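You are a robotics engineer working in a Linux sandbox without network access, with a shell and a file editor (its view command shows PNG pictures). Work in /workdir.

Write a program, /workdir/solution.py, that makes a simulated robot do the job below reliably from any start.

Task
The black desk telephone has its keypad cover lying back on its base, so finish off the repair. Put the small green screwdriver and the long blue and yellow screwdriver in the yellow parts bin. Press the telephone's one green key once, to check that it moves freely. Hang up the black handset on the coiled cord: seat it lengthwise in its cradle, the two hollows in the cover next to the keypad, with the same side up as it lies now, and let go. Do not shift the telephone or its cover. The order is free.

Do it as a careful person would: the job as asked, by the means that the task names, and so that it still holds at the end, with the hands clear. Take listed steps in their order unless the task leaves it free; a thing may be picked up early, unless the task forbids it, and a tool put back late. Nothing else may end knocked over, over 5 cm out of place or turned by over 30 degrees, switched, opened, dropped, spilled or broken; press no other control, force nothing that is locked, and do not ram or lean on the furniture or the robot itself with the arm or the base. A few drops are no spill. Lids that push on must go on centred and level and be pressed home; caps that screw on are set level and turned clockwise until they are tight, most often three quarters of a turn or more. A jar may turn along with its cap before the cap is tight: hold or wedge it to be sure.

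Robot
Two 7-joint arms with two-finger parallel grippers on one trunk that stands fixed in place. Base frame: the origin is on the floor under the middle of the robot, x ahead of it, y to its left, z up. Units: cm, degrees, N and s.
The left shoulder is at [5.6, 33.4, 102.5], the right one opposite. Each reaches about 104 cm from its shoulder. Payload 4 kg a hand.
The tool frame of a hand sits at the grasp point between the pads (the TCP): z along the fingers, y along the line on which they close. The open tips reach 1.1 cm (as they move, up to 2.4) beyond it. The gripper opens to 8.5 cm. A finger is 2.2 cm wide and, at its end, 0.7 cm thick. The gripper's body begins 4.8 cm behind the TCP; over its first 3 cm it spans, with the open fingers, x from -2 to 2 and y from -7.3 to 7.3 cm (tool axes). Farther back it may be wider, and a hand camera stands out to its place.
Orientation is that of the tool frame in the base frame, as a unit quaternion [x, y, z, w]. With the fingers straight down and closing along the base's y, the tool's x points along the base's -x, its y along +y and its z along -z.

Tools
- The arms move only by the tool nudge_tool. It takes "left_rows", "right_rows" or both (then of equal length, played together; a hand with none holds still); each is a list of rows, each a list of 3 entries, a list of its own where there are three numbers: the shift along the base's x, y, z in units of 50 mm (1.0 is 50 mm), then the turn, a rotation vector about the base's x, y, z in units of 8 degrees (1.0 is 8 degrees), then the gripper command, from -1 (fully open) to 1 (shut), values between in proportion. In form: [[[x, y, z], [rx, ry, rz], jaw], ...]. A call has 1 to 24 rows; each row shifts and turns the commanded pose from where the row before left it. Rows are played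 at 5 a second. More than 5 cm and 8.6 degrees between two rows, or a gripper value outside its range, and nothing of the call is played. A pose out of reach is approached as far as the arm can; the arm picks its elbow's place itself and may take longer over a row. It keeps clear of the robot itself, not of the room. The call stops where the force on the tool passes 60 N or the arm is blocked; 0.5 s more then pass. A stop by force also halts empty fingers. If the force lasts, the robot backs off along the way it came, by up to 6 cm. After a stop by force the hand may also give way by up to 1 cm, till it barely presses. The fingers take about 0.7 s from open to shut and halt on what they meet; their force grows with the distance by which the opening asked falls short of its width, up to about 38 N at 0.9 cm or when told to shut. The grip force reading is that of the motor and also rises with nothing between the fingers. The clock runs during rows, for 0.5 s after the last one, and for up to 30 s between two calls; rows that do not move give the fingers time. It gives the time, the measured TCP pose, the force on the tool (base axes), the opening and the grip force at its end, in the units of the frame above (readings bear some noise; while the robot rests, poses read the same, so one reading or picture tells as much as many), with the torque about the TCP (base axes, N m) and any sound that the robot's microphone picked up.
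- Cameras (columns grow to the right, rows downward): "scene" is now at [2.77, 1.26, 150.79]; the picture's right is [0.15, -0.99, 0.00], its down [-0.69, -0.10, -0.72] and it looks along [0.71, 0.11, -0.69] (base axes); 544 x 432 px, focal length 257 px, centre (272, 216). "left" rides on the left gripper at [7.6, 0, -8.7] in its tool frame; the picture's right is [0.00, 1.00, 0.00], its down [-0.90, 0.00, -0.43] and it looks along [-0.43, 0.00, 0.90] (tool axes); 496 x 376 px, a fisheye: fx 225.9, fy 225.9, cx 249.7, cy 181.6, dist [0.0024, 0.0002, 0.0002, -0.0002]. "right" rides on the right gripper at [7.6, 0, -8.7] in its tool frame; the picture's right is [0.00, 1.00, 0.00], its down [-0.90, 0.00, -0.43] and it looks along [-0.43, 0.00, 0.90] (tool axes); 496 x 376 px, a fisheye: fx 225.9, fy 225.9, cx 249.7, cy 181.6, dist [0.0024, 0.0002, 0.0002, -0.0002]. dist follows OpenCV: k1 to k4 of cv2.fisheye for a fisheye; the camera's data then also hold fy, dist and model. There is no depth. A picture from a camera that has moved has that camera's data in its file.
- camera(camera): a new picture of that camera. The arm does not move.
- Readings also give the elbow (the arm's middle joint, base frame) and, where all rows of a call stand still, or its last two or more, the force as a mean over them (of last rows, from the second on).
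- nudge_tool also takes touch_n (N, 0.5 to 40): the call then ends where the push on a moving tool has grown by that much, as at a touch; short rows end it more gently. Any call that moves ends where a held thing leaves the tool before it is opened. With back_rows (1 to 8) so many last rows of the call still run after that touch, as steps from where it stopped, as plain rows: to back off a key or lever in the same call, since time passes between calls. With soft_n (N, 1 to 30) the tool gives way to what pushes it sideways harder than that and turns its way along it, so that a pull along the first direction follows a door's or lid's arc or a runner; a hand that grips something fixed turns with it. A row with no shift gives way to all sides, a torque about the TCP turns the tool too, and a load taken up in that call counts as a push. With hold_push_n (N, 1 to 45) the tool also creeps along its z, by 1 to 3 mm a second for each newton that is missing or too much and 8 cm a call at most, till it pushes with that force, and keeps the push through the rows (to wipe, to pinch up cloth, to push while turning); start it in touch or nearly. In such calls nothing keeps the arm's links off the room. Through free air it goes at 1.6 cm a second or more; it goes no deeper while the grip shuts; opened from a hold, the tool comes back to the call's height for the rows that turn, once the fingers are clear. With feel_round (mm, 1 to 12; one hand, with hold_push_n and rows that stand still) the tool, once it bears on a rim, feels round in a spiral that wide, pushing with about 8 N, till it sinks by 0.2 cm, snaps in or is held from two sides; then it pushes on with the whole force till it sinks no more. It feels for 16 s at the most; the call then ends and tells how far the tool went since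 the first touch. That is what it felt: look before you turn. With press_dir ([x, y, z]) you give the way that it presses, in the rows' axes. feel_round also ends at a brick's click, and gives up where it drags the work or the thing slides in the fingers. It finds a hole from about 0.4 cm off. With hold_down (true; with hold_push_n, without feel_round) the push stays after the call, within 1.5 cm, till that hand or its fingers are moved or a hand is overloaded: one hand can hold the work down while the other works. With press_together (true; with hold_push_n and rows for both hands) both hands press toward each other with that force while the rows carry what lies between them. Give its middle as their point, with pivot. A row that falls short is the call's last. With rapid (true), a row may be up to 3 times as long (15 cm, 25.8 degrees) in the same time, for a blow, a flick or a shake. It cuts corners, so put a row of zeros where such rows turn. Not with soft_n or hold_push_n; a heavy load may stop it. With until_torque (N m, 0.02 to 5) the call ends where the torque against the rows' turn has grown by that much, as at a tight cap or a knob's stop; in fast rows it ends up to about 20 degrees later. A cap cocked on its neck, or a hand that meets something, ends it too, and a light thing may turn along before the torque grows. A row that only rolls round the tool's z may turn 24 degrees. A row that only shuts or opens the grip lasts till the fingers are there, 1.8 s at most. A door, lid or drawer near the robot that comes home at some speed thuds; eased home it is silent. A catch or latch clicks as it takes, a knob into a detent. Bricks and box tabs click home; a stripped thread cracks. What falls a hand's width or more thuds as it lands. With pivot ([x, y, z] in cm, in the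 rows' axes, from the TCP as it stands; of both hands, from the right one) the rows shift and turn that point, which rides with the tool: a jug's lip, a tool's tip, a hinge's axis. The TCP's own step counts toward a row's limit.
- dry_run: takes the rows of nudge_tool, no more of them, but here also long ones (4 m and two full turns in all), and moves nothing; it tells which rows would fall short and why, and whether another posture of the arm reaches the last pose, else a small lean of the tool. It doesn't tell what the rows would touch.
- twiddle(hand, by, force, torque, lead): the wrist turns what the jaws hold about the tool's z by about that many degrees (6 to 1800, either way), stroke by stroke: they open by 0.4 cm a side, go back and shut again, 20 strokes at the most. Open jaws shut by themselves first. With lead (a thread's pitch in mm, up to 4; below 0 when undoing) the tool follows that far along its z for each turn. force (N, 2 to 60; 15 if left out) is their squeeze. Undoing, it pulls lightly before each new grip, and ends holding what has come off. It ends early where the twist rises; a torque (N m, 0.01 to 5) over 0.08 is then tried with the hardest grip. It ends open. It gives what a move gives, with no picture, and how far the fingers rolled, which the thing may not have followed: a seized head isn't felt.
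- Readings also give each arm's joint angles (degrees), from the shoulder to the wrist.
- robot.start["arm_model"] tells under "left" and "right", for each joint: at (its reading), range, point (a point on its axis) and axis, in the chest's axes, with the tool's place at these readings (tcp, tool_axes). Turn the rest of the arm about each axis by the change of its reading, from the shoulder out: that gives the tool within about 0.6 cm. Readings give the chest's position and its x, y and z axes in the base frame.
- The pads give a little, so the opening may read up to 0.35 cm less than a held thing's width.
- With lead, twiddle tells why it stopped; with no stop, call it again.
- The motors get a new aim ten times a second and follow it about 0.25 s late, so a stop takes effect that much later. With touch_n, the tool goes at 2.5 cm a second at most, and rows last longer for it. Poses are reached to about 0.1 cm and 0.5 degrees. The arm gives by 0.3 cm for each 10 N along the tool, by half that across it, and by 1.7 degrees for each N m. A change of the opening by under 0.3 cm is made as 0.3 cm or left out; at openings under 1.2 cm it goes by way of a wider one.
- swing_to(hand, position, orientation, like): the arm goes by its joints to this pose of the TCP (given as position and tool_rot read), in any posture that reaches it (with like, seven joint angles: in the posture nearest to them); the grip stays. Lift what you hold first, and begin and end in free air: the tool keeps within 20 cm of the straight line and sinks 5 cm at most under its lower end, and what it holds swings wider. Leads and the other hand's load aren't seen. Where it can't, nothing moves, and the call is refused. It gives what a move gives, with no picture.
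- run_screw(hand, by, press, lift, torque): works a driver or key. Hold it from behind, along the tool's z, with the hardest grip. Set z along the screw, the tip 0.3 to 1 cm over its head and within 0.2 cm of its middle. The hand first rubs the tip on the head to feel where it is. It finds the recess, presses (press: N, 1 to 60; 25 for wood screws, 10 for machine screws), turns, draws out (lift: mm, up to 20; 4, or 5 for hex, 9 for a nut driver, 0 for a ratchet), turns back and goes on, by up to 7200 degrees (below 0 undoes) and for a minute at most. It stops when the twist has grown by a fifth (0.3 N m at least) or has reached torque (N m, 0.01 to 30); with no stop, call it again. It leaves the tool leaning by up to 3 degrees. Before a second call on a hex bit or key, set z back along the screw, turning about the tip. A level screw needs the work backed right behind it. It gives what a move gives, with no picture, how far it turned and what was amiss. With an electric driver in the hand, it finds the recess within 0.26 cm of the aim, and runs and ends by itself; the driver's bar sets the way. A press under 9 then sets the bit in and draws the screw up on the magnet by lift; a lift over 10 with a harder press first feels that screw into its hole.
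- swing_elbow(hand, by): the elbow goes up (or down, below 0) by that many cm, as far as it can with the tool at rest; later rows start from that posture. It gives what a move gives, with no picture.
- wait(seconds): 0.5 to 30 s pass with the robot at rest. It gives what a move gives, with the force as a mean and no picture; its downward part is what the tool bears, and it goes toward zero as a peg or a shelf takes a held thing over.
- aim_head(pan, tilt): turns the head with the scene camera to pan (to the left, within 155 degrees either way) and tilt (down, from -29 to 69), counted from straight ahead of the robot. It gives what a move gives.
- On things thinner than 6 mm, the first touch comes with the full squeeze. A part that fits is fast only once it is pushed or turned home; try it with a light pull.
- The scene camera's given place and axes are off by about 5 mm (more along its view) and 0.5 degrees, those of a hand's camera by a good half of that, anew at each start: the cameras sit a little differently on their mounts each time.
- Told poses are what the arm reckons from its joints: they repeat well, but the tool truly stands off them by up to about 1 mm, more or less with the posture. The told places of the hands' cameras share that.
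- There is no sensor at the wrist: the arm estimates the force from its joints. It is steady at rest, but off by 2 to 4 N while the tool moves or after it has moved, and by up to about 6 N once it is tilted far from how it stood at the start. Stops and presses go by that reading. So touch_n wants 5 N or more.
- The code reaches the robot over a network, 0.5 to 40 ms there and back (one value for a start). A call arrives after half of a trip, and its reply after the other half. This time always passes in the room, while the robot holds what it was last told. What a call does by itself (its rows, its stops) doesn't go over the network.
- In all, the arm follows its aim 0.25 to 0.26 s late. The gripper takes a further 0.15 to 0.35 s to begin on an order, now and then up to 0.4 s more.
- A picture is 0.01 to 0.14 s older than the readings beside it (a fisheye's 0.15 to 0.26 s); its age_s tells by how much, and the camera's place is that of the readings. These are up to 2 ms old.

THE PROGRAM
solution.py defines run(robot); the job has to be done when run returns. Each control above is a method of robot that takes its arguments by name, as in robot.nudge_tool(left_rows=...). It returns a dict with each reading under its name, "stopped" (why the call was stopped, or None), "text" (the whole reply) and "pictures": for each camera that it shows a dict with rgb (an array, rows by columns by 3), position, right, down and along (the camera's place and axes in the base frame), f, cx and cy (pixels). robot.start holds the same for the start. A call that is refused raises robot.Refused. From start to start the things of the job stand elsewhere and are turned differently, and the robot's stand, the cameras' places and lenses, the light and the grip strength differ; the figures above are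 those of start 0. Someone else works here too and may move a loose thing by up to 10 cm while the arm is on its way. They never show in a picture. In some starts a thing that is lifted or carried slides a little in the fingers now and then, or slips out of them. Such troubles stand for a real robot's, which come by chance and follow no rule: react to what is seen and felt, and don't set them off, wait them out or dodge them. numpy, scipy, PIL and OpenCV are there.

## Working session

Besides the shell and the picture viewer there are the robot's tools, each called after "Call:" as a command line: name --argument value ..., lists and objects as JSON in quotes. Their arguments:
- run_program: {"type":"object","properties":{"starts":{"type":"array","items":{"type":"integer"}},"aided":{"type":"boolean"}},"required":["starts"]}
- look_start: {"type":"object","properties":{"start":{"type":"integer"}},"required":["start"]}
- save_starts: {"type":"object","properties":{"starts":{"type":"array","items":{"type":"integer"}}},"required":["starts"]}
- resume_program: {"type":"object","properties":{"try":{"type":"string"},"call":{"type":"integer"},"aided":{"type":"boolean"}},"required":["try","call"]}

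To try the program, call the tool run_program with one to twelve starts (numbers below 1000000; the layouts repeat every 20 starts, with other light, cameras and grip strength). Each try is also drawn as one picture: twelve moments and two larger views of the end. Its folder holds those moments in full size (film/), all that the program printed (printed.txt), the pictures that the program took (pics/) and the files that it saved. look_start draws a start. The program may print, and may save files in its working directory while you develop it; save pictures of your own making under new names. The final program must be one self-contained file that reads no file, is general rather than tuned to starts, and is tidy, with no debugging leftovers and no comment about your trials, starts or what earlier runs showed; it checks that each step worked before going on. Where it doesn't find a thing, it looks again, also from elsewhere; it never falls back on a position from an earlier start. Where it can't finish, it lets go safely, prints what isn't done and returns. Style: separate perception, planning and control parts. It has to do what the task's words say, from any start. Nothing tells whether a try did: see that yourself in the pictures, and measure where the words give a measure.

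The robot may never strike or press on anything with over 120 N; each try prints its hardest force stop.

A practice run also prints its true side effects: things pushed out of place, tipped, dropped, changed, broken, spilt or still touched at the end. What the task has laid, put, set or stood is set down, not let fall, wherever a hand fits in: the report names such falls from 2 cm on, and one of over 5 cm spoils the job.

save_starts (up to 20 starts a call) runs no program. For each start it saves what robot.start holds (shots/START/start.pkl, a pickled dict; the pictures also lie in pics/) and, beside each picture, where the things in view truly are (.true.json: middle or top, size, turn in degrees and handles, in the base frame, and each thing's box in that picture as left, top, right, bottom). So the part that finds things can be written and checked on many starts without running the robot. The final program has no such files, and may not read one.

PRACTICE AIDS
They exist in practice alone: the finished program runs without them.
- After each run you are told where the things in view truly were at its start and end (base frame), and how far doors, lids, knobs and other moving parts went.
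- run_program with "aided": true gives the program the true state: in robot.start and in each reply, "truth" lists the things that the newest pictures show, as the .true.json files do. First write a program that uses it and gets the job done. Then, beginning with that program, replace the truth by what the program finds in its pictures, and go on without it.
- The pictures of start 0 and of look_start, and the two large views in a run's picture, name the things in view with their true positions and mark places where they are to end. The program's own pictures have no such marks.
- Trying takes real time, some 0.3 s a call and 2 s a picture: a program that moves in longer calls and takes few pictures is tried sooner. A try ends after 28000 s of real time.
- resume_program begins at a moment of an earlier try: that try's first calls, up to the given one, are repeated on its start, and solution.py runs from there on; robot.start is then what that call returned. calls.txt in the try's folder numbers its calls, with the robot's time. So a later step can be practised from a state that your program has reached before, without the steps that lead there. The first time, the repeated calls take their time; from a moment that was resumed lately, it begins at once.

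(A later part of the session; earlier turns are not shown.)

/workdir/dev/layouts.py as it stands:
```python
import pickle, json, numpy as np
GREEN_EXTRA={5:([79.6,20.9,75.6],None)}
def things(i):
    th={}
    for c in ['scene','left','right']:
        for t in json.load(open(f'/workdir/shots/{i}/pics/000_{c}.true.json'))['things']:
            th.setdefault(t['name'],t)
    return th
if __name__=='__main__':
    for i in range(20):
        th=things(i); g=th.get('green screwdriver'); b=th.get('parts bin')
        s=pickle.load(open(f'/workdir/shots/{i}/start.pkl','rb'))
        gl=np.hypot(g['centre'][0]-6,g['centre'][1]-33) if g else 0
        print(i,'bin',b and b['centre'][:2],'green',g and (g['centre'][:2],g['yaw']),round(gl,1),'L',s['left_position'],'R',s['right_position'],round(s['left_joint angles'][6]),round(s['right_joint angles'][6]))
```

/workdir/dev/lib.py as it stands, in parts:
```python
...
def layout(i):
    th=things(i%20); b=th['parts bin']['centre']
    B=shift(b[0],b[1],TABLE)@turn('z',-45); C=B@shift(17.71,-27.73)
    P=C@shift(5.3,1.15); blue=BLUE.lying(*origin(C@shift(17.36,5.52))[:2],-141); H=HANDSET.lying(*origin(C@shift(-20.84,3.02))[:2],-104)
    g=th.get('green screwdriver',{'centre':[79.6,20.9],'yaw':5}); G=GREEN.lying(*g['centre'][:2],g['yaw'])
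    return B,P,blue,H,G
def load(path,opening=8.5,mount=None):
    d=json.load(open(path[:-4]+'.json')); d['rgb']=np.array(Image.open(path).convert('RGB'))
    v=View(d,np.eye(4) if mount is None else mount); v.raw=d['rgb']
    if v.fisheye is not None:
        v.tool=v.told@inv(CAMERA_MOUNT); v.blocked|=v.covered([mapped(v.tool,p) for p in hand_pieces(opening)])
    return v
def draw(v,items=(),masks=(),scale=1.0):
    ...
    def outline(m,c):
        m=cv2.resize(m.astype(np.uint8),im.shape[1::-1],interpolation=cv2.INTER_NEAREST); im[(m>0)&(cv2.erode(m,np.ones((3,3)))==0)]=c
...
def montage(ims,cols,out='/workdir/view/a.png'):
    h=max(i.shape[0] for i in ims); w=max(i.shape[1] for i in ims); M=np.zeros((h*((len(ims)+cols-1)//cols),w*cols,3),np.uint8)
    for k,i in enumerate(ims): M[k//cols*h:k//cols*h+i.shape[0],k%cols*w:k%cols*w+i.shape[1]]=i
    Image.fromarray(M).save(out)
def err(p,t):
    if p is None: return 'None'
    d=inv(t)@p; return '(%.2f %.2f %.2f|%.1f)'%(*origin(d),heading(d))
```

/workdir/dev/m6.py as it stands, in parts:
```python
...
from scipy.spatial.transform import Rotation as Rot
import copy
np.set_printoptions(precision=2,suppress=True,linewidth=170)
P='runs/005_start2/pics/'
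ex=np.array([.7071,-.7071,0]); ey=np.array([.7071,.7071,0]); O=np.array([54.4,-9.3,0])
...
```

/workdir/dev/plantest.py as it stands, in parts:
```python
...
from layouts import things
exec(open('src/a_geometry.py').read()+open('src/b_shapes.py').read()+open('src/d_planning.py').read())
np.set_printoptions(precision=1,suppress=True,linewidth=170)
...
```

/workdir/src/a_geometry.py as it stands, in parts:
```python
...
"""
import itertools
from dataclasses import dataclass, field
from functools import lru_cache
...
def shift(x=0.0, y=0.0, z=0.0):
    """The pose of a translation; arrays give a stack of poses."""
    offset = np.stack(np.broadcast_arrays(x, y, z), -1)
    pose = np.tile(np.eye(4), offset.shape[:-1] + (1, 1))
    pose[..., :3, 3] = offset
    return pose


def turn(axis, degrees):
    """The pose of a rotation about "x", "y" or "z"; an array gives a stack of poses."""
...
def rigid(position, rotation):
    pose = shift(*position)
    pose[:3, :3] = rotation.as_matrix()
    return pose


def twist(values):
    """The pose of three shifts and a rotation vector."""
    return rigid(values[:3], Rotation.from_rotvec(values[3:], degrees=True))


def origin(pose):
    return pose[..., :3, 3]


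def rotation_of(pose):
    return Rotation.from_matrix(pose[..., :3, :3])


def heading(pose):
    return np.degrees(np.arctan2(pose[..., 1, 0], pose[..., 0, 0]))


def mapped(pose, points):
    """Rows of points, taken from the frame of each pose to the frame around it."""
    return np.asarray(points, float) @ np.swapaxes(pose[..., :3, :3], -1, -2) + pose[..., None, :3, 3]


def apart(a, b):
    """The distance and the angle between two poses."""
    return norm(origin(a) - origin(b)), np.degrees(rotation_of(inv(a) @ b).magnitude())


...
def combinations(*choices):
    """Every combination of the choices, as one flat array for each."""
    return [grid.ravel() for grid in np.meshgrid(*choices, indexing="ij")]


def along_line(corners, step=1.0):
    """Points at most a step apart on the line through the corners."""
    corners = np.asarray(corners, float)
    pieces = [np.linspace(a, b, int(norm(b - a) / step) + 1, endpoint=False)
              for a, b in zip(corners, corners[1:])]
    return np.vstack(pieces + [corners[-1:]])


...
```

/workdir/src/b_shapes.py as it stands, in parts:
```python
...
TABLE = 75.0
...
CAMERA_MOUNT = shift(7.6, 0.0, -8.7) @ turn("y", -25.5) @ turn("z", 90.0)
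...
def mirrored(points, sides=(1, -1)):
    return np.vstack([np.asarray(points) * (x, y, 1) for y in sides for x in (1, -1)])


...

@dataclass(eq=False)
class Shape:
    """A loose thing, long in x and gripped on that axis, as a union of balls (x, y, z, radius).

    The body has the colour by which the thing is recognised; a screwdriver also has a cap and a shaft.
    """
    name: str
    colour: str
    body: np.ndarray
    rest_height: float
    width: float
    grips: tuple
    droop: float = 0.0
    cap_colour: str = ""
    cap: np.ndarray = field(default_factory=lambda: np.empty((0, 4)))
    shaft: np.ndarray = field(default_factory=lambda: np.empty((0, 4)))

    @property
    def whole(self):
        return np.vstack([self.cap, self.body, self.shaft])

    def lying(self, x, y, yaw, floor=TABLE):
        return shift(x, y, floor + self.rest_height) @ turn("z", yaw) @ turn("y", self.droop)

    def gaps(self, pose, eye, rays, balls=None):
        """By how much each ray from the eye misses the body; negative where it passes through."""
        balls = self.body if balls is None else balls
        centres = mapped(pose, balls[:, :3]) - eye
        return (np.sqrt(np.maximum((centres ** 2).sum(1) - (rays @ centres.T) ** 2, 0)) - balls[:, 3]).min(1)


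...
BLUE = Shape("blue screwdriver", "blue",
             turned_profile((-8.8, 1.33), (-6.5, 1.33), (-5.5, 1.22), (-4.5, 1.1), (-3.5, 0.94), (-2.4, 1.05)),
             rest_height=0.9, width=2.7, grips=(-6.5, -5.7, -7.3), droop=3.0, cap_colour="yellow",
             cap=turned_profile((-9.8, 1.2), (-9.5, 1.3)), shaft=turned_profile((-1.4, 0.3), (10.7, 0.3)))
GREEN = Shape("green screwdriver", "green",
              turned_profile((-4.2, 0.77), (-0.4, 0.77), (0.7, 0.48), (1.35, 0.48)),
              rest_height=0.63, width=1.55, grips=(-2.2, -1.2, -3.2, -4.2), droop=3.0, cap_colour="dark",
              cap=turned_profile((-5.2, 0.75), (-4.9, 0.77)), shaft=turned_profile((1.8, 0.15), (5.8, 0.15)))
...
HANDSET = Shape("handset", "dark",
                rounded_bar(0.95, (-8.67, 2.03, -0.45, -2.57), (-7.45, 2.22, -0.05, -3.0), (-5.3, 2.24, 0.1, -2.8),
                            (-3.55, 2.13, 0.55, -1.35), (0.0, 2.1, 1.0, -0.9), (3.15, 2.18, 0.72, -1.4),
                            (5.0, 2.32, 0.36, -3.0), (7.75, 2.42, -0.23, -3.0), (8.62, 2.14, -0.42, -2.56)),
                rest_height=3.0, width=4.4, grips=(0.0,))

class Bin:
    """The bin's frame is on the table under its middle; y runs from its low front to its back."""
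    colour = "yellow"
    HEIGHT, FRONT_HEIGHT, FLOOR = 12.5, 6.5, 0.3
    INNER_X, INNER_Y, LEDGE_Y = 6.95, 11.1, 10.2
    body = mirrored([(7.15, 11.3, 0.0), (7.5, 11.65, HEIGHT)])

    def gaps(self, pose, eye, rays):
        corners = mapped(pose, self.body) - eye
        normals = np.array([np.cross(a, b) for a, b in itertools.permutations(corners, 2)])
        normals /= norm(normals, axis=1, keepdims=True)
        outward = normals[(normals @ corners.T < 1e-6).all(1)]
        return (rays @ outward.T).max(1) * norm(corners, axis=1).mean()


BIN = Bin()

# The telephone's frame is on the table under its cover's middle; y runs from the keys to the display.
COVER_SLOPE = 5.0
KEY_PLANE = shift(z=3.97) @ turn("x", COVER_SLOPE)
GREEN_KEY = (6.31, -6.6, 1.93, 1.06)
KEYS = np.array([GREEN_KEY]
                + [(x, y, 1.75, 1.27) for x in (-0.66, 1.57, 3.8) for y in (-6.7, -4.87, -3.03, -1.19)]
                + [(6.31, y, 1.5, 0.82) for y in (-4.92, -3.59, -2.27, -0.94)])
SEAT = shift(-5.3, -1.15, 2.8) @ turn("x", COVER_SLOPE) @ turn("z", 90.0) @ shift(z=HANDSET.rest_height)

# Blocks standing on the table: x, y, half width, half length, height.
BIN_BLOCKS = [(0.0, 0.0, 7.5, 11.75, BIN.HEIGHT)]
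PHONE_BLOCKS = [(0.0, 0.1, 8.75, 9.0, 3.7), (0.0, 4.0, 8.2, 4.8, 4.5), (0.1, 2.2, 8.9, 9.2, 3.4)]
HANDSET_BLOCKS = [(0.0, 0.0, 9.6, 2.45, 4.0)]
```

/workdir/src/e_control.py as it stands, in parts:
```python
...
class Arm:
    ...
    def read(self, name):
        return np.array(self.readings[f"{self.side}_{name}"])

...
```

```bash
cd /workdir && python - <<'EOF'
s=open('src/b_shapes.py').read()

s=s.replace('''@dataclass(eq=False)
class Shape:''','''def corners_of(box):
    """The corners of a box, which is given by its lowest and its highest one."""
    return np.array(list(itertools.product(*np.transpose(box))))


@dataclass(eq=False)
class Shape:''')
s=s.replace('''    def lying(self, x, y, yaw, floor=TABLE):''','''    @property
    def boxes(self):
        parts = [balls for balls in (np.vstack([self.cap, self.body]), self.shaft) if len(balls)]
        return [((balls[:, :3] - balls[:, 3:]).min(0), (balls[:, :3] + balls[:, 3:]).max(0)) for balls in parts]

    @property
    def edges(self):
        """Points on the long edges of the boxes around it."""
        return np.vstack([along_line(ends, 2.0) for box in self.boxes
                          for ends in zip(*np.split(corners_of(box), 2))])

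    def lying(self, x, y, yaw, floor=TABLE):''')
s=s.replace('''    def gaps(self, pose, eye, rays, balls=None):
        """By how much each ray from the eye misses the body; negative where it passes through."""
        balls = self.body if balls is None else balls
        centres = mapped(pose, balls[:, :3]) - eye
        return (np.sqrt(np.maximum((centres ** 2).sum(1) - (rays @ centres.T) ** 2, 0)) - balls[:, 3]).min(1)
''','''    def gaps(self, pose, eye, rays):
        """By how much each ray from the eye misses the body; negative where it passes through."""
        centres = mapped(pose, self.body[:, :3]) - eye
        return (np.sqrt(np.maximum((centres ** 2).sum(1) - (rays @ centres.T) ** 2, 0)) - self.body[:, 3]).min(1)
''')
i=s.index('class Bin:')
s=s[:i]+'''class Bin:
    """The bin's frame is on the table under its middle; y runs from its low front to its back."""
    name, colour = "parts bin", "yellow"
    HEIGHT, FRONT_HEIGHT, FLOOR = 12.5, 6.5, 0.3
    INNER_X, INNER_Y, LEDGE_Y = 6.95, 11.1, 10.2
    body = mirrored([(7.15, 11.3, 0.0), (7.5, 11.65, HEIGHT)])
    boxes = [((-7.5, -11.75, 0.0), (7.5, 11.75, HEIGHT))]

    def gaps(self, pose, eye, rays):
        corners = mapped(pose, self.body) - eye
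        normals = np.array([np.cross(a, b) for a, b in itertools.permutations(corners, 2)])
        normals /= norm(normals, axis=1, keepdims=True)
        outward = normals[(normals @ corners.T < 1e-6).all(1)]
        return (rays @ outward.T).max(1) * norm(corners, axis=1).mean()


class Phone:
    """The telephone's frame is on the table under its cover's middle; y runs from the keys to the display."""
    name = "telephone"
    KEY_PLANE = shift(z=3.97) @ turn("x", 5.0)
    KEY_TRAVEL = 0.3
    # Each key's x, y, width and length in that plane; the green one comes first.
    KEYS = np.array([(6.31, -6.6, 1.93, 1.06)]
                    + [(x, y, 1.75, 1.27) for x in (-0.66, 1.57, 3.8) for y in (-6.7, -4.87, -3.03, -1.19)]
                    + [(6.31, y, 1.5, 0.82) for y in (-4.92, -3.59, -2.27, -0.94)])
    GREEN_KEY = KEY_PLANE @ shift(*KEYS[0, :2])
    KEYPAD = KEY_PLANE @ shift(3.0, -3.8)
    # The pose of the handset in the cradle's two hollows.
    CRADLE = shift(-5.3, -1.15, 2.8) @ turn("x", 5.0) @ turn("z", 90.0) @ shift(z=HANDSET.rest_height)
    boxes = [((-8.75, -8.9, 0.0), (8.75, 9.1, 3.7)), ((-8.2, -0.8, 0.0), (8.2, 8.8, 4.5)),
             ((-8.8, -7.0, 0.0), (9.0, 11.4, 3.4))]


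BIN, PHONE = Bin(), Phone()
'''
open('src/b_shapes.py','w').write(s)

s=open('src/a_geometry.py').read()
s=s.replace('import itertools\n','import copy\nimport itertools\n')
open('src/a_geometry.py','w').write(s)
EOF
cat > src/c_perception.py <<'EOF'
# ======================================================================================
# Perception: from pictures to the poses of things
# ======================================================================================

WORK_AREA = (62.0, 8.0, 60.0)  # x, y and radius of what the arms can reach on the table

# How far a thing may shift along and turn about each of its axes in a fit.
ON_TABLE = (3.0, 3.0, 0.0, 0.0, 0.0, 20.0)
IN_FINGERS = (1.5, 0.15, 0.4, 0.0, 6.0, 1.0)


def morphed(mask, operation, radius):
    disc = cv2.getStructuringElement(cv2.MORPH_ELLIPSE, (2 * radius + 1, 2 * radius + 1))
    return cv2.morphologyEx(mask.astype(np.uint8), operation, disc) > 0


def convex_patches(mask):
    """Each patch of a mask, filled out to its convex hull."""
    filled = np.zeros(mask.shape, np.uint8)
    for contour in cv2.findContours(mask.astype(np.uint8), cv2.RETR_EXTERNAL, cv2.CHAIN_APPROX_SIMPLE)[0]:
        cv2.fillConvexPoly(filled, cv2.convexHull(contour), 1)
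    return filled > 0


def plane_grid(frame, half, cell):
    """A square of points in a frame's xy plane; rows follow y and columns x."""
    steps = np.arange(-round(half / cell), round(half / cell) + 1) * cell
    x, y = np.meshgrid(steps, steps)
    return origin(frame) + x[..., None] * frame[:3, 0] + y[..., None] * frame[:3, 1]


class View:
    """A picture with its camera; blocked marks the pixels that are not to be used."""

    def __init__(self, picture, mount_error=np.eye(4)):
        axes = np.transpose([picture[name] for name in ("right", "down", "along")])
        self.told = rigid(picture["position"], Rotation.from_matrix(axes))
        self.pose = self.told @ mount_error
        self.eye = origin(self.pose)
        self.focal = np.array([picture["f"], picture.get("fy", picture["f"])])
        self.centre = np.array([picture["cx"], picture["cy"]])
        self.fisheye = np.r_[1.0, picture["dist"]] if picture.get("model") == "fisheye" else None
        rgb = cv2.GaussianBlur(np.asarray(picture["rgb"], np.float32), (0, 0), 0.6)
        self.rgb = rgb / self.white(rgb)
        self.pixels = np.stack(np.indices(rgb.shape[:2])[::-1], -1)
        self.blocked = np.zeros(rgb.shape[:2], bool)
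        self.area = WORK_AREA
        if self.fisheye is not None:
            self.blocked = norm(self.pixels - self.centre, axis=-1) > rgb.shape[1] / 2 - 8
            self.area = (*(self.eye + 15.0 * self.pose[:3, 2])[:2], 32.0)

    @staticmethod
    def white(rgb):
        """The colour of the white table, as the mean of the brighter among the nearly grey pixels."""
        level = rgb.max(-1)
        grey = (rgb.min(-1) > 0.78 * level) & (level > 90)
        if grey.mean() < 0.02:
            return np.percentile(level, 98)
        low, high = np.percentile(level[grey], (50, 85))
        return rgb[grey & (level >= low) & (level <= high)].mean(0)

    def project(self, points, pose=None):
        pose = self.pose if pose is None else pose
        local = (points - origin(pose)) @ pose[:3, :3]
        if self.fisheye is None:
            return self.centre + self.focal * local[..., :2] / np.maximum(local[..., 2:], 1e-3)
        radius = norm(local[..., :2], axis=-1, keepdims=True) + 1e-9
        angle = np.arctan2(radius, local[..., 2:])
        return self.centre + self.focal * local[..., :2] * angle * np.polyval(self.fisheye[::-1], angle ** 2) / radius

    def rays(self, pixels):
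        flat = (pixels - self.centre) / self.focal
        radius = norm(flat, axis=-1, keepdims=True) + 1e-9
        angle = np.arctan(radius) if self.fisheye is None else radius / np.polyval(self.fisheye[::-1], radius ** 2)
        return np.concatenate([flat / radius * np.sin(angle), np.cos(angle)], -1) @ self.pose[:3, :3].T

    def pixel_size(self, solid, pose):
        return norm(mapped(pose, solid.body[:, :3]).mean(0) - self.eye) / self.focal[0]

    def sample(self, image, points):
        """The image's values where a row or a grid of points shows; 0 beyond its border."""
        pixels = np.float32(self.project(points)).reshape(-1, points.shape[-2], 2)
        return cv2.remap(np.float32(image), pixels, None, cv2.INTER_LINEAR).reshape(points.shape[:-1])

    def covered(self, pieces):
        """The pixels behind convex pieces, each given by its corners."""
        mask = np.zeros(self.blocked.shape, np.uint8)
        for corners in pieces:
            edges = np.vstack([np.linspace(a, b, 7) for a, b in itertools.combinations(corners, 2)])
            edges = edges[(edges - self.eye) @ self.pose[:3, 2] > 0]
            if len(edges):
                cv2.fillConvexPoly(mask, cv2.convexHull(np.int32(self.project(edges).clip(-1e4, 1e4))), 1)
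        return morphed(mask, cv2.MORPH_DILATE, 4)

    def without(self, pieces):
        view = copy.copy(self)
        view.blocked = self.blocked | self.covered(pieces)
        return view

    def mask(self, colour):
        red, green, blue = np.moveaxis(self.rgb, -1, 0)
        level, spread = self.rgb.mean(-1), np.ptp(self.rgb, axis=-1)
        if colour == "yellow":
            mask = (green - blue > np.maximum(0.22 * red, 1.3 * (red - green)) + 0.015) & (green < 1.08 * red)
        elif colour == "blue":
            mask = blue - np.maximum(red, green) > np.maximum(0.3 * blue, 0.12)
        elif colour == "green":
            mask = green - np.maximum(red, blue) > np.maximum(0.17 * green, 0.045)
        elif colour == "white":
            mask = (level > 0.4) & (spread < 0.28 * level)
        else:
            mask = (level < 0.4) & (spread < 0.15)
        return mask & ~self.blocked


def pieces_of(solid, pose):
    return [mapped(pose, corners_of(box)) for box in solid.boxes]


def matches(view, image, template, cell, height, area, yaws, count):
    """The places (x, y, yaw, score) where an image, seen from above, is most like a template."""
    flat = view.sample(image, plane_grid(shift(*area[:2], height), area[2], cell))
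    middle, found = len(flat) // 2, []
    floor_of_contrast = np.float32(np.indices(flat.shape).sum(0) % 2 * 0.1)
    for yaw in yaws:
        turned = cv2.warpAffine(flat, cv2.getRotationMatrix2D((middle, middle), float(yaw), 1.0), flat.shape)
        scores = cv2.matchTemplate(turned + floor_of_contrast, template, cv2.TM_CCOEFF_NORMED)
        for _ in range(count):
            _, score, _, corner = cv2.minMaxLoc(scores)
            cv2.circle(scores, corner, min(template.shape), -1.0, -1)
            local = (np.add(corner, np.array(template.shape[::-1]) // 2) - middle) * cell
            found.append((*(area[:2] + turn("z", yaw)[:2, :2] @ local), yaw, score))
    kept = []
    for place in sorted(found, key=lambda place: -place[3]):
        if len(kept) < count and all(np.hypot(place[0] - x, place[1] - y) > 4 for x, y, *_ in kept):
            kept.append(place)
    return kept


# ---- loose things and the bin: by their outlines ----


def silhouette(view, solid, pose):
    """The pixels of the solid's colour, with the marks on it filled in and thin lines left out."""
    mask, pixel = view.mask(solid.colour), view.pixel_size(solid, pose)
    if solid is HANDSET:
        return morphed(morphed(mask, cv2.MORPH_OPEN, int(0.6 / pixel) + 1), cv2.MORPH_CLOSE, 2)
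    if solid is BLUE:
        mask |= convex_patches(morphed(mask, cv2.MORPH_CLOSE, 2)) & view.mask("yellow")
    return ndimage.binary_fill_holes(morphed(mask, cv2.MORPH_CLOSE, int(0.4 / pixel) + 1))


def close_by(view, solid, pose, pixels, margin):
    """Which pixels look at most a margin past the ball around the solid."""
    points = mapped(pose, solid.body[:, :3])
    middle = points.mean(0)
    return norm(np.cross(view.rays(pixels), middle - view.eye), axis=-1) < norm(points - middle, axis=1).max() + margin


def fit_outline(view, solid, pose, freedom, reach=1.5):
    """Moves a solid till its outline lies on the edge of its colour, which is looked for within reach."""
    mask = silhouette(view, solid, pose)
    usable = ~morphed(view.blocked, cv2.MORPH_DILATE, 2)
    inner, outer = [], []
    for step in ((0, 1), (0, -1), (1, 0), (-1, 0)):
        edge = view.pixels[mask & usable & ~ndimage.shift(mask, step, order=0, mode="nearest")]
        inner.append(edge)
        outer.append(edge - step[::-1])
    inner, outer = np.vstack(inner), np.vstack(outer)
    near = np.flatnonzero(close_by(view, solid, pose, inner, 2.0 + 2 * reach))
    inner, outer = (pixels[near[::len(near) // 800 + 1]] for pixels in (inner, outer))
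    inner, outer, between = view.rays(inner), view.rays(outer), view.rays((inner + outer) / 2)

    free, pixel = np.flatnonzero(freedom), view.pixel_size(solid, pose)
    middle = shift(solid.body[:, 0].mean())

    def posed(values):
        motion = np.zeros(6)
        motion[free] = values[:-1] * np.take(freedom, free)
        return pose @ middle @ twist(motion) @ inv(middle)

    # The last value is by how much the colour spreads beyond the true outline.
    values = np.zeros(len(free) + 1)
    for band in np.geomspace(reach, max(0.2, 2 * pixel), 4):
        inside, outside = (solid.gaps(posed(values), view.eye, rays) for rays in (inner, outer))
        rays = between[(np.abs(inside) < band) & (outside > inside)]
        if len(rays) < 12:
            break

        def errors(values, rays=rays, scale=band / 3):
            gaps = (solid.gaps(posed(values), view.eye, rays) - 0.3 * pixel * values[-1]) / scale
            return np.r_[np.sign(gaps) * np.sqrt(np.log1p(gaps ** 2)), values]

        values = least_squares(errors, values, diff_step=1e-3, max_nfev=15, xtol=1e-3).x
    return posed(values)


def agreement(view, solid, pose):
    """How well a solid fills a patch of its colour and no more, from 0 to 1; 0 if it is mostly hidden."""
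    stride = 1 if view.fisheye is None else 2
    pixels = view.pixels[::stride, ::stride].reshape(-1, 2)
    column, row = pixels[close_by(view, solid, pose, pixels, 2.5)].T
    gaps, pixel = solid.gaps(pose, view.eye, view.rays(np.c_[column, row])), view.pixel_size(solid, pose)
    shown, coloured = ~view.blocked[row, column], silhouette(view, solid, pose)[row, column]
    inside, around = gaps < -0.5 * pixel, shown & (gaps > 0.1 + pixel) & (gaps < 0.6 + 2 * pixel)
    in_frame = view.sample(np.ones(view.blocked.shape), mapped(pose, solid.body[:, :3])).mean()
    if (inside & shown).sum() < 12 or in_frame * shown[inside].mean() < 0.3:
        return 0.0
    return max(coloured[inside & shown].mean() - coloured[around].sum() / max(around.sum(), 1), 0.0)


def end_evidence(view, shape, pose):
    """How much speaks for a thing lying this way round: a screwdriver's cap, the handset's cord."""
    if shape is HANDSET:
        beyond = np.stack(combinations(np.arange(10.3, 12.5, 0.2), np.arange(-1.5, 1.6, 0.15), -2.2), -1)
        at_cord, at_ear = (view.sample(view.mask("dark"), mapped(pose, beyond * (side, 1, 1))).mean()
                           for side in (-1, 1))
        return np.clip(5 * (at_cord - at_ear), -1, 1)
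    x, _, _, radius = shape.cap[0]
    spots = [(x - 0.4 * radius, y * radius, 0.3 * radius) for y in np.linspace(-0.5, 0.5, 7)]
    return view.sample(view.mask(shape.cap_colour), mapped(pose, spots)).mean()


def refit_lying(view, shape, pose):
    """A lying thing's pose, fitted from a guess, and how well it agrees with the picture."""
    pose = fit_outline(view, shape, pose, ON_TABLE)
    pose = shape.lying(*origin(pose)[:2], heading(pose))
    return pose, agreement(view, shape, pose)


def detect_lying(view, shape, earlier=None):
    """The pose of a thing that lies on the table, or None; in doubt it points the way it did earlier."""
    cell, middle = shape.width / 9, shape.body[:, 0].mean()
    grid = plane_grid(shift(middle), np.ptp(shape.body[:, 0]) / 2 + shape.width / 2 + 1.0, cell)
    grid = grid[np.abs(grid[:, 0, 1]) < shape.width / 2 + 1.0]
    template = np.float32((norm(grid[..., None, :2] - shape.body[:, :2], axis=-1) < shape.body[:, 3]).any(-1))
    centre = shape.lying(*view.area[:2], 0.0)
    image = view.mask("dark") if shape is HANDSET else silhouette(view, shape, centre)
    found = []
    for x, y, yaw, likeness in matches(view, image, template, cell, origin(centre)[2], view.area, range(0, 180, 10), 3):
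        for way in (yaw, yaw + 180) if likeness > 0.5 else ():
            pose, fit = refit_lying(view, shape, shape.lying(x, y, way) @ shift(-middle))
            as_before = earlier is not None and apart(pose, earlier)[0] < 12 and apart(pose, earlier)[1] < 45
            found.append((likeness + fit + 0.3 * end_evidence(view, shape, pose) + 0.15 * as_before, pose))
    score, pose = max(found, key=lambda pair: pair[0], default=(0.0, None))
    return pose if score > 1.55 else None


def fit_held(view, shape, pose):
    """The pose of a thing that may have slid or pivoted in the fingers, or None if it does not show there."""
    middle = shift(shape.body[:, 0].mean())
    found = []
    for slide, pitch in itertools.product((0.0, 2.5, -2.5), (0, 18, -18, 40, -40)):
        fitted = fit_outline(view, shape, pose @ middle @ shift(slide) @ turn("y", pitch) @ inv(middle), IN_FINGERS)
        found.append((agreement(view, shape, fitted) - 0.01 * abs(slide) - 0.001 * abs(pitch), fitted))
        if found[0][0] > 0.88:
            break
    score, pose = max(found, key=lambda pair: pair[0])
    return pose if score > 0.5 else None


def detect_bin(view, earlier=None):
    """The pose of the bin, or None; its front is the end with the label and the gap above it."""
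    if earlier is not None:
        pose = fit_outline(view, BIN, earlier, ON_TABLE)
        if agreement(view, BIN, pose) > 0.8:
            return pose
    yellow = view.mask("yellow")
    labels, count = ndimage.label(morphed(yellow, cv2.MORPH_OPEN, 2))
    found = []
    for label in 1 + np.argsort(-np.bincount(labels.ravel(), minlength=count + 1)[1:])[:3]:
        ray = view.rays(view.pixels[labels == label].mean(0))
        x, y, _ = view.eye + ray * (TABLE + BIN.HEIGHT / 2 - view.eye[2]) / min(ray[2], -0.05)
        seen_area = (labels == label).sum() * view.pixel_size(BIN, shift(x, y, TABLE)) ** 2
        if seen_area > 100 and np.hypot(x - view.area[0], y - view.area[1]) < view.area[2]:
            poses = [fit_outline(view, BIN, shift(x, y, TABLE) @ turn("z", yaw), ON_TABLE, 4.0)
                     for yaw in range(0, 180, 30)]
            found += [(agreement(view, BIN, pose), pose) for pose in poses]
    score, pose = max(found, key=lambda pair: pair[0], default=(0.0, None))
    if score < 0.7:
        return None
    ways = (pose, pose @ turn("z", 180.0))
    if earlier is not None:
        return min(ways, key=lambda way: apart(way, earlier)[1])
    front = np.stack(combinations(np.arange(-5, 5.1, 0.5), -11.6, np.arange(2, 11.6, 0.5)), -1)
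    return max(ways, key=lambda way: view.sample(~yellow & ~view.blocked, mapped(way, front)).mean())


def showing_in_bin(view, shape, bin_pose):
    """Points of a screwdriver's handle on the bin's floor; none if too little of it shows."""
    cell = 0.2
    grid = plane_grid(shift(z=BIN.FLOOR + shape.rest_height), BIN.INNER_Y, cell)
    points = mapped(bin_pose, grid[np.abs(grid[..., 0]) < BIN.INNER_X])
    points = points[view.sample(view.mask(shape.colour), points) > 0.5]
    return points[::8] if len(points) * cell ** 2 > shape.width else points[:0]


# ---- the telephone: by its keys ----


def keypad_template(cell):
    """The brightness of the telephone's cover, seen from above."""
    x, y, _ = np.moveaxis(plane_grid(np.eye(4), round(8.4 / cell) * cell, cell / 3), -1, 0)
    picture = np.full(x.shape, 0.2, np.float32)
    patches = [(3.1, 1.85, 9.2, 3.3, 0.7), (3.1, 6.0, 9.2, 5.0, 0.4), (3.1, 5.6, 7.4, 3.0, 0.85),
               (-5.1, -3.0, 1.6, 1.0, 0.9)] + [(*key, 0.85) for key in PHONE.KEYS]
    for middle_x, middle_y, width, length, level in patches:
        picture[(np.abs(x - middle_x) < width / 2) & (np.abs(y - middle_y) < length / 2)] = level
    return cv2.blur(picture, (3, 3))[::3, ::3].copy()


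def detect_phone(view):
    """The rough pose of the telephone, or None; from close by, its keys must show one by one."""
    level = np.where(view.blocked, 0.3, np.minimum(view.rgb.max(-1), 1.0))
    height = TABLE + origin(PHONE.KEYPAD)[2]
    x, y, yaw, _ = matches(view, level, keypad_template(0.4), 0.4, height, view.area, range(0, 360, 8), 1)[0]
    x, y, yaw, score = matches(view, level, keypad_template(0.2), 0.2, height, (x, y, 11.0), yaw + np.arange(-8, 9), 1)[0]
    pose = shift(x, y, TABLE) @ turn("z", yaw)
    return pose if score > 0.5 and (view.fisheye is None or key_pixels(view, pose)) else None


def key_pixels(view, phone):
    """The pixel of each key's middle, by its number, for the keys that show whole; empty if they are few."""
    cell = 0.04
    grid = plane_grid(phone @ PHONE.KEYPAD, 5.6, cell)
    level, hidden = view.sample(view.rgb.max(-1), grid), view.sample(~view.blocked, grid) < 0.99
    low, high = np.percentile(level, (15, 92))
    bright = morphed(level > low + 0.42 * (high - low), cv2.MORPH_CLOSE, 2)
    labels, count = ndimage.label(morphed(ndimage.binary_fill_holes(bright), cv2.MORPH_OPEN, 2))
    found = {}
    for label in range(1, count + 1):
        key = convex_patches(labels == label)
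        middle = grid[key].mean(0)
        offsets = norm(PHONE.KEYS[:, :2] - mapped(inv(phone @ PHONE.KEY_PLANE), [middle])[0, :2], axis=1)
        number = np.argmin(offsets)
        share = key.sum() * cell ** 2 / PHONE.KEYS[number, 2:].prod()
        if offsets[number] < 0.6 and 0.7 < share < 1.3 and not hidden[morphed(key, cv2.MORPH_DILATE, 3)].any():
            found[number] = view.project(middle)
    return found if len(found) >= 8 else {}


def fit_keypad(sightings, phone):
    """The telephone's pose, and how each hand's camera sits off its told place, from (side, view, key pixels)."""
    sides = sorted({side for side, *_ in sightings})
    keys = mapped(PHONE.KEY_PLANE, PHONE.KEYS[:, :3] * (1, 1, 0))

    def unpack(values):
        mount_errors = {side: twist(row * (0.2, 0.2, 0.35, 0.3, 0.3, 0.3))
                        for side, row in zip(sides, values[3:].reshape(-1, 6))}
        return phone @ shift(*values[:2]) @ turn("z", 5 * values[2]), mount_errors

    def errors(values):
        pose, mount_errors = unpack(values)
        offsets = [view.project(mapped(pose, keys[list(pixels)]), view.told @ mount_errors[side]) - list(pixels.values())
                   for side, view, pixels in sightings]
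        return np.r_[np.concatenate(offsets).ravel() / 0.7, values]

    return unpack(least_squares(errors, np.zeros(3 + 6 * len(sides)), loss="soft_l1").x)


def shows_hung_up(view, phone):
    """Whether the handset's mouth end stands out over the telephone's front, as it does from the cradle."""
    end = np.stack(combinations(np.arange(-8.8, -7.5, 0.2), np.arange(-1.2, 1.3, 0.2), -0.3), -1)
    cradle = phone @ PHONE.CRADLE
    return view.sample(view.mask("dark"), mapped(cradle, end)).mean() > 0.8 and bool(key_pixels(view, phone))


# ---- everything together ----


class Clutter:
    """A map of where the table is bare, each cell from the picture that shows it best."""
    CELL, HEIGHT = 0.25, 5.5

    def __init__(self):
        self.grid = plane_grid(shift(*WORK_AREA[:2], TABLE), WORK_AREA[2], self.CELL)
        self.blur = np.full(self.grid.shape[:2], 60.0)
        self.bare, self.taken = np.zeros((2, *self.blur.shape), bool)
        self.rooms, self.heights = np.zeros((2, *self.blur.shape))

    def add(self, view, known_pieces):
        """Takes in a picture; the table counts as bare under the known loose things."""
        blur = ((self.grid - view.eye) ** 2).sum(-1) / (view.eye[2] - TABLE)
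        better = (blur < 1.3 * self.blur) & (view.sample(~view.blocked, self.grid) > 0.99)
        bare = view.sample(view.mask("white") | view.covered(known_pieces), self.grid) > 0.5
        self.blur[better] = np.minimum(self.blur, blur)[better]
        self.bare[better], self.taken[better] = bare[better], ~bare[better]
        self.rooms = ndimage.distance_transform_edt(self.bare) * self.CELL
        self.heights = np.minimum(2.0 * ndimage.distance_transform_edt(self.taken) * self.CELL, self.HEIGHT)

    def cells(self, points):
        index = np.rint((points[..., :2] - self.grid[0, 0, :2]) / self.CELL).astype(int).clip(0, len(self.grid) - 1)
        return index[..., 1], index[..., 0]

    def room(self, points):
        """How far the table is bare around each point."""
        return self.rooms[self.cells(points)]

    def top(self, points):
        """How high something may stand at each point, judged by how wide it is."""
        return TABLE + self.heights[self.cells(points)]


class Scene:
    """What is known of the bench: the poses of the things on it and the clutter between them."""

    def __init__(self):
        self.poses, self.in_bin, self.sightings = {}, {}, []
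        self.clutter = Clutter()

    def pieces(self, *solids):
        return [piece for solid in solids if solid in self.poses for piece in pieces_of(solid, self.poses[solid])]

    def locate(self, view, solid):
        """Looks for a thing in a picture and keeps its pose; returns whether it shows."""
        if solid is PHONE:
            pose = detect_phone(view)
        elif solid is BIN:
            pose = detect_bin(view, self.poses.get(BIN))
        else:
            view = view.without(self.pieces(PHONE)) if solid is HANDSET else view
            pose = detect_lying(view, solid, self.poses.get(solid))
        if pose is not None:
            self.poses[solid] = pose
        return pose is not None

    def map_clutter(self, view):
        self.clutter.add(view.without(self.pieces(PHONE, BIN)), self.pieces(BLUE, GREEN, HANDSET))

    def measure_keypad(self, side, view):
        """Refines the telephone's pose by a hand's picture; returns the cameras' mount errors, or None."""
        phone = self.poses[PHONE]
        pixels = key_pixels(view, phone) if self.sightings else {}
        if not pixels:
            phone = detect_phone(view)
            if phone is None:
                return None
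            pixels = key_pixels(view, phone)
            if apart(phone, self.poses[PHONE])[0] > 1.5:
                self.sightings.clear()
        self.sightings.append((side, view, pixels))
        self.poses[PHONE], mount_errors = fit_keypad(self.sightings, phone)
        return mount_errors

    def look_into_bin(self, view):
        self.in_bin = {shape: points for shape in (BLUE, GREEN)
                       if len(points := showing_in_bin(view, shape, self.poses[BIN]))}


EOF
cat > dev/t6.py <<'EOF'
from lib import *
import pickle
for i in range(0,20,4):
    s=pickle.load(open(f'/workdir/shots/{i}/start.pkl','rb'))
    for side in('left','right'):
        T=rigid(s[side+'_position'],Rotation.from_quat(s[side+'_tool_rot'])); v=View(s['pictures'][side]); d=inv(CAMERA_MOUNT)@inv(T)@v.told
        print(i,side,origin(d),rotation_of(d).as_rotvec(degrees=True),v.focal,v.centre,v.rgb.shape)
M=np.load('/workdir/dev/mounts2.npz'); B,P,blue,H,G=layout(2); R='/workdir/runs/009_start2/pics/'
def L(n,o=8.5): return load(glob.glob(R+n+'_*.png')[0],o,M['left' if glob.glob(R+n+'_left.png') else 'right'])
for n,o,shape,T in (('043',8.5,GREEN,G),('046',8.5,GREEN,G),('052',2.9,GREEN,G),('096',8.5,BLUE,blue),('099',8.5,BLUE,blue),('104',3.5,BLUE,blue),('146',8.5,HANDSET,H),('150',8.5,HANDSET,H),('154',6.9,HANDSET,H),('037',8.5,HANDSET,H),('012',8.5,HANDSET,H),('043',8.5,HANDSET,H),('096',8.5,HANDSET,H)):
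    v=L(n,o); t=time.time()
    if shape is HANDSET: v=v.without(pieces_of(PHONE,P))
    p=detect_lying(v,shape); print(n,shape.name,err(p,T),p is not None and '%.2f %.2f'%(agreement(v,shape,p),end_evidence(v,shape,p)),'%.1fs'%(time.time()-t),'refit %.2f'%refit_lying(v,shape,T)[1])
for n,o,shape,g,T in (('060',1.5,GREEN,'056',G),('068',1.5,GREEN,'056',G),('111',2.7,BLUE,'108',blue),('119',2.7,BLUE,'108',blue),('125',2.7,BLUE,'108',blue),('161',4.45,HANDSET,'158',H),('167',4.45,HANDSET,'158',H)):
    v=L(n,o); hold=inv(L(g).tool)@T; t=time.time(); p=fit_held(v.without(pieces_of(PHONE,P)) if shape is HANDSET else v,shape,v.tool@hold); t=time.time()-t
    d=inv(v.tool@hold)@p if p is not None else np.eye(4); print(n,shape.name,origin(d),rotation_of(d).as_rotvec(degrees=True),p is not None and agreement(v,shape,p),'%.1fs'%t)
    if n in('068','119','125'):
        w=v.without(pieces_of(shape,p)); t=time.time(); b=detect_bin(w,B@shift(.5,-.5)@turn('z',2)); print('   bin',err(b,B),b is not None and agreement(w,BIN,b),time.time()-t,err(detect_bin(w,B@shift(8,-5)),B))
for n in('037','043','090','139','012','146'):
    v=L(n); t=time.time(); b=detect_bin(v,B@shift(.5,-.5)@turn('z',2)); print(n,'bin',err(b,B),agreement(v,BIN,B),time.time()-t,err(detect_bin(v),B),[len(showing_in_bin(v,s,B)) for s in(BLUE,GREEN)])
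for n in ('012','188','194','032'): print(n,shows_hung_up(L(n),P),err(detect_phone(L(n)),P))
EOF
cd dev && python t6.py
```

```text
0 left [ 0.08 -0.08 -0.03] [-0.06  0.06  0.04] [225.9 225.9] [249.7 181.6] (376, 496, 3)
0 right [ 0.02 -0.    0.03] [-0.1   0.08  0.08] [225.9 225.9] [249.7 181.6] (376, 496, 3)
4 left [ 0.09 -0.12 -0.03] [-0.08 -0.02 -0.03] [225.9 225.9] [249.7 181.6] (376, 496, 3)
4 right [ 0.04 -0.04  0.15] [ 0.    0.04 -0.09] [225.9 225.9] [249.7 181.6] (376, 496, 3)
8 left [ 0.06 -0.09 -0.01] [ 0.01  0.11 -0.03] [225.9 225.9] [249.7 181.6] (376, 496, 3)
8 right [-0.01 -0.04  0.03] [ 0.01  0.1  -0.05] [225.9 225.9] [249.7 181.6] (376, 496, 3)
12 left [ 0.07 -0.08 -0.01] [0.1  0.1  0.03] [225.9 225.9] [249.7 181.6] (376, 496, 3)
12 right [ 0.02 -0.02  0.04] [ 0.03 -0.03 -0.01] [225.9 225.9] [249.7 181.6] (376, 496, 3)
16 left [ 0.06 -0.09 -0.01] [ 0.03 -0.01 -0.02] [225.9 225.9] [249.7 181.6] (376, 496, 3)
16 right [ 0.03 -0.03  0.01] [-0.01  0.04  0.01] [225.9 225.9] [249.7 181.6] (376, 496, 3)
043 green screwdriver (-0.22 -0.03 -0.01|0.3) 1.00 1.00 0.6s refit 1.00
046 green screwdriver (-0.25 -0.04 -0.01|0.4) 0.99 1.00 0.4s refit 0.99
052 green screwdriver (-0.09 0.02 -0.00|0.6) 0.98 1.00 0.4s refit 0.98
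096 blue screwdriver (-0.46 0.03 -0.02|-1.0) 0.97 0.89 0.6s refit 1.00
099 blue screwdriver (-0.23 0.02 -0.01|-0.6) 0.98 0.00 0.5s refit 0.98
104 blue screwdriver (-1.52 -0.02 -0.08|-0.4) 0.72 1.00 0.5s refit 0.87
146 handset (0.02 0.09 0.00|-0.6) 0.89 1.00 1.3s refit 0.89
150 handset (-0.00 0.03 0.00|-0.4) 0.89 1.00 1.4s refit 0.89
154 handset (0.00 -0.01 0.00|-0.3) 0.99 1.00 1.5s refit 0.99
037 handset (0.02 -0.00 0.00|-0.7) 0.98 0.00 0.9s refit 0.98
012 handset None False 1.2s refit 0.96
043 handset None False 0.0s refit 0.00
096 handset None False 0.4s refit 0.00
060 green screwdriver [-0.26  0.02  0.49] [ 0.   -1.15  0.94] 0.9849457549517269 0.1s
068 green screwdriver [-0.32 -0.    0.55] [-0.   -0.63  0.36] 0.9822784810126582 0.1s
   bin (0.02 0.04 0.00|0.7) 0.9437677577433436 0.2831614017486572 (0.02 0.04 0.00|0.6)
111 blue screwdriver [ 0.13 -0.04  0.44] [-0.    3.13  0.16] 0.9540229885057471 0.2s
119 blue screwdriver [-0.04 -0.04  0.11] [0.   4.12 1.03] 0.9222222222222223 0.2s
   bin (0.04 0.27 0.00|0.2) 0.9290932220815931 0.3470418453216553 (0.04 0.27 0.00|0.2)
125 blue screwdriver [ 0.04 -0.06  0.62] [0.   1.27 0.32] 0.914572864321608 0.1s
   bin (0.01 0.20 0.00|0.2) 0.9854711048465792 0.27965664863586426 (0.01 0.12 0.00|0.2)
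161 handset [-0.   -0.14  0.18] [ 0.   -0.95 -0.3 ] 0.9828580162005197 0.4s
167 handset [0. 0. 0.] [0. 0. 0.] False 4.4s
037 bin (-0.24 0.52 0.00|-0.2) 0.9388986013986014 0.37367820739746094 (-0.24 0.44 0.00|-0.4) [0, 0]
043 bin None 0.0 0.33807897567749023 None [0, 0]
090 bin (0.02 0.12 0.00|-0.1) 0.8609018612599847 0.4931008815765381 (0.02 0.09 0.00|0.1) [0, 26]
139 bin (0.03 0.07 0.00|0.2) 0.9290389418423067 0.2646780014038086 (0.03 0.09 0.00|0.2) [28, 17]
012 bin None 0.0 0.22041106224060059 None [0, 0]
146 bin (-0.23 0.35 0.00|0.4) 0.8352028696883174 0.23805594444274902 (-0.23 0.35 0.00|0.4) [0, 0]
012 False (-0.03 -0.08 0.00|1.0)
188 True (0.12 0.05 0.00|-1.0)
194 True (0.32 0.19 0.00|-3.0)
032 False (-0.02 0.05 0.00|-0.0)
```

```bash
cd /workdir/dev && cat > t7.py <<'EOF'
from lib import *
M=np.load('/workdir/dev/mounts2.npz'); B,P,blue,H,G=layout(2); R='/workdir/runs/009_start2/pics/'
def L(n,o=8.5): return load(glob.glob(R+n+'_*.png')[0],o,M['left' if glob.glob(R+n+'_left.png') else 'right'])
blue=BLUE.lying(66.0,-14.65,-141)
ims=[]
for n,o,shape,g,T in (('046',8.5,GREEN,0,G),('052',2.9,GREEN,0,G),('056',1.5,GREEN,0,G),('060',1.5,GREEN,'056',G),('068',1.5,GREEN,'056',G),('099',8.5,BLUE,0,blue),('104',3.5,BLUE,0,blue),('108',2.7,BLUE,0,blue),('111',2.7,BLUE,'108',blue),('119',2.7,BLUE,'108',blue)):
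    v=L(n,o); p=v.tool@inv(L(g).tool)@T if g else T
    c=v.project(mapped(p,[[shape.body[:,0].mean(),0,0]]))[0].astype(int)
    im=np.pad(draw(v,[(shape,p)],[silhouette(v,shape,p)],3),((300,300),(180,180),(0,0)))
    ims.append(im[c[1]*3:c[1]*3+560,c[0]*3:c[0]*3+360])
montage(ims,5)
EOF
python t7.py
```

```text
(no output)
```

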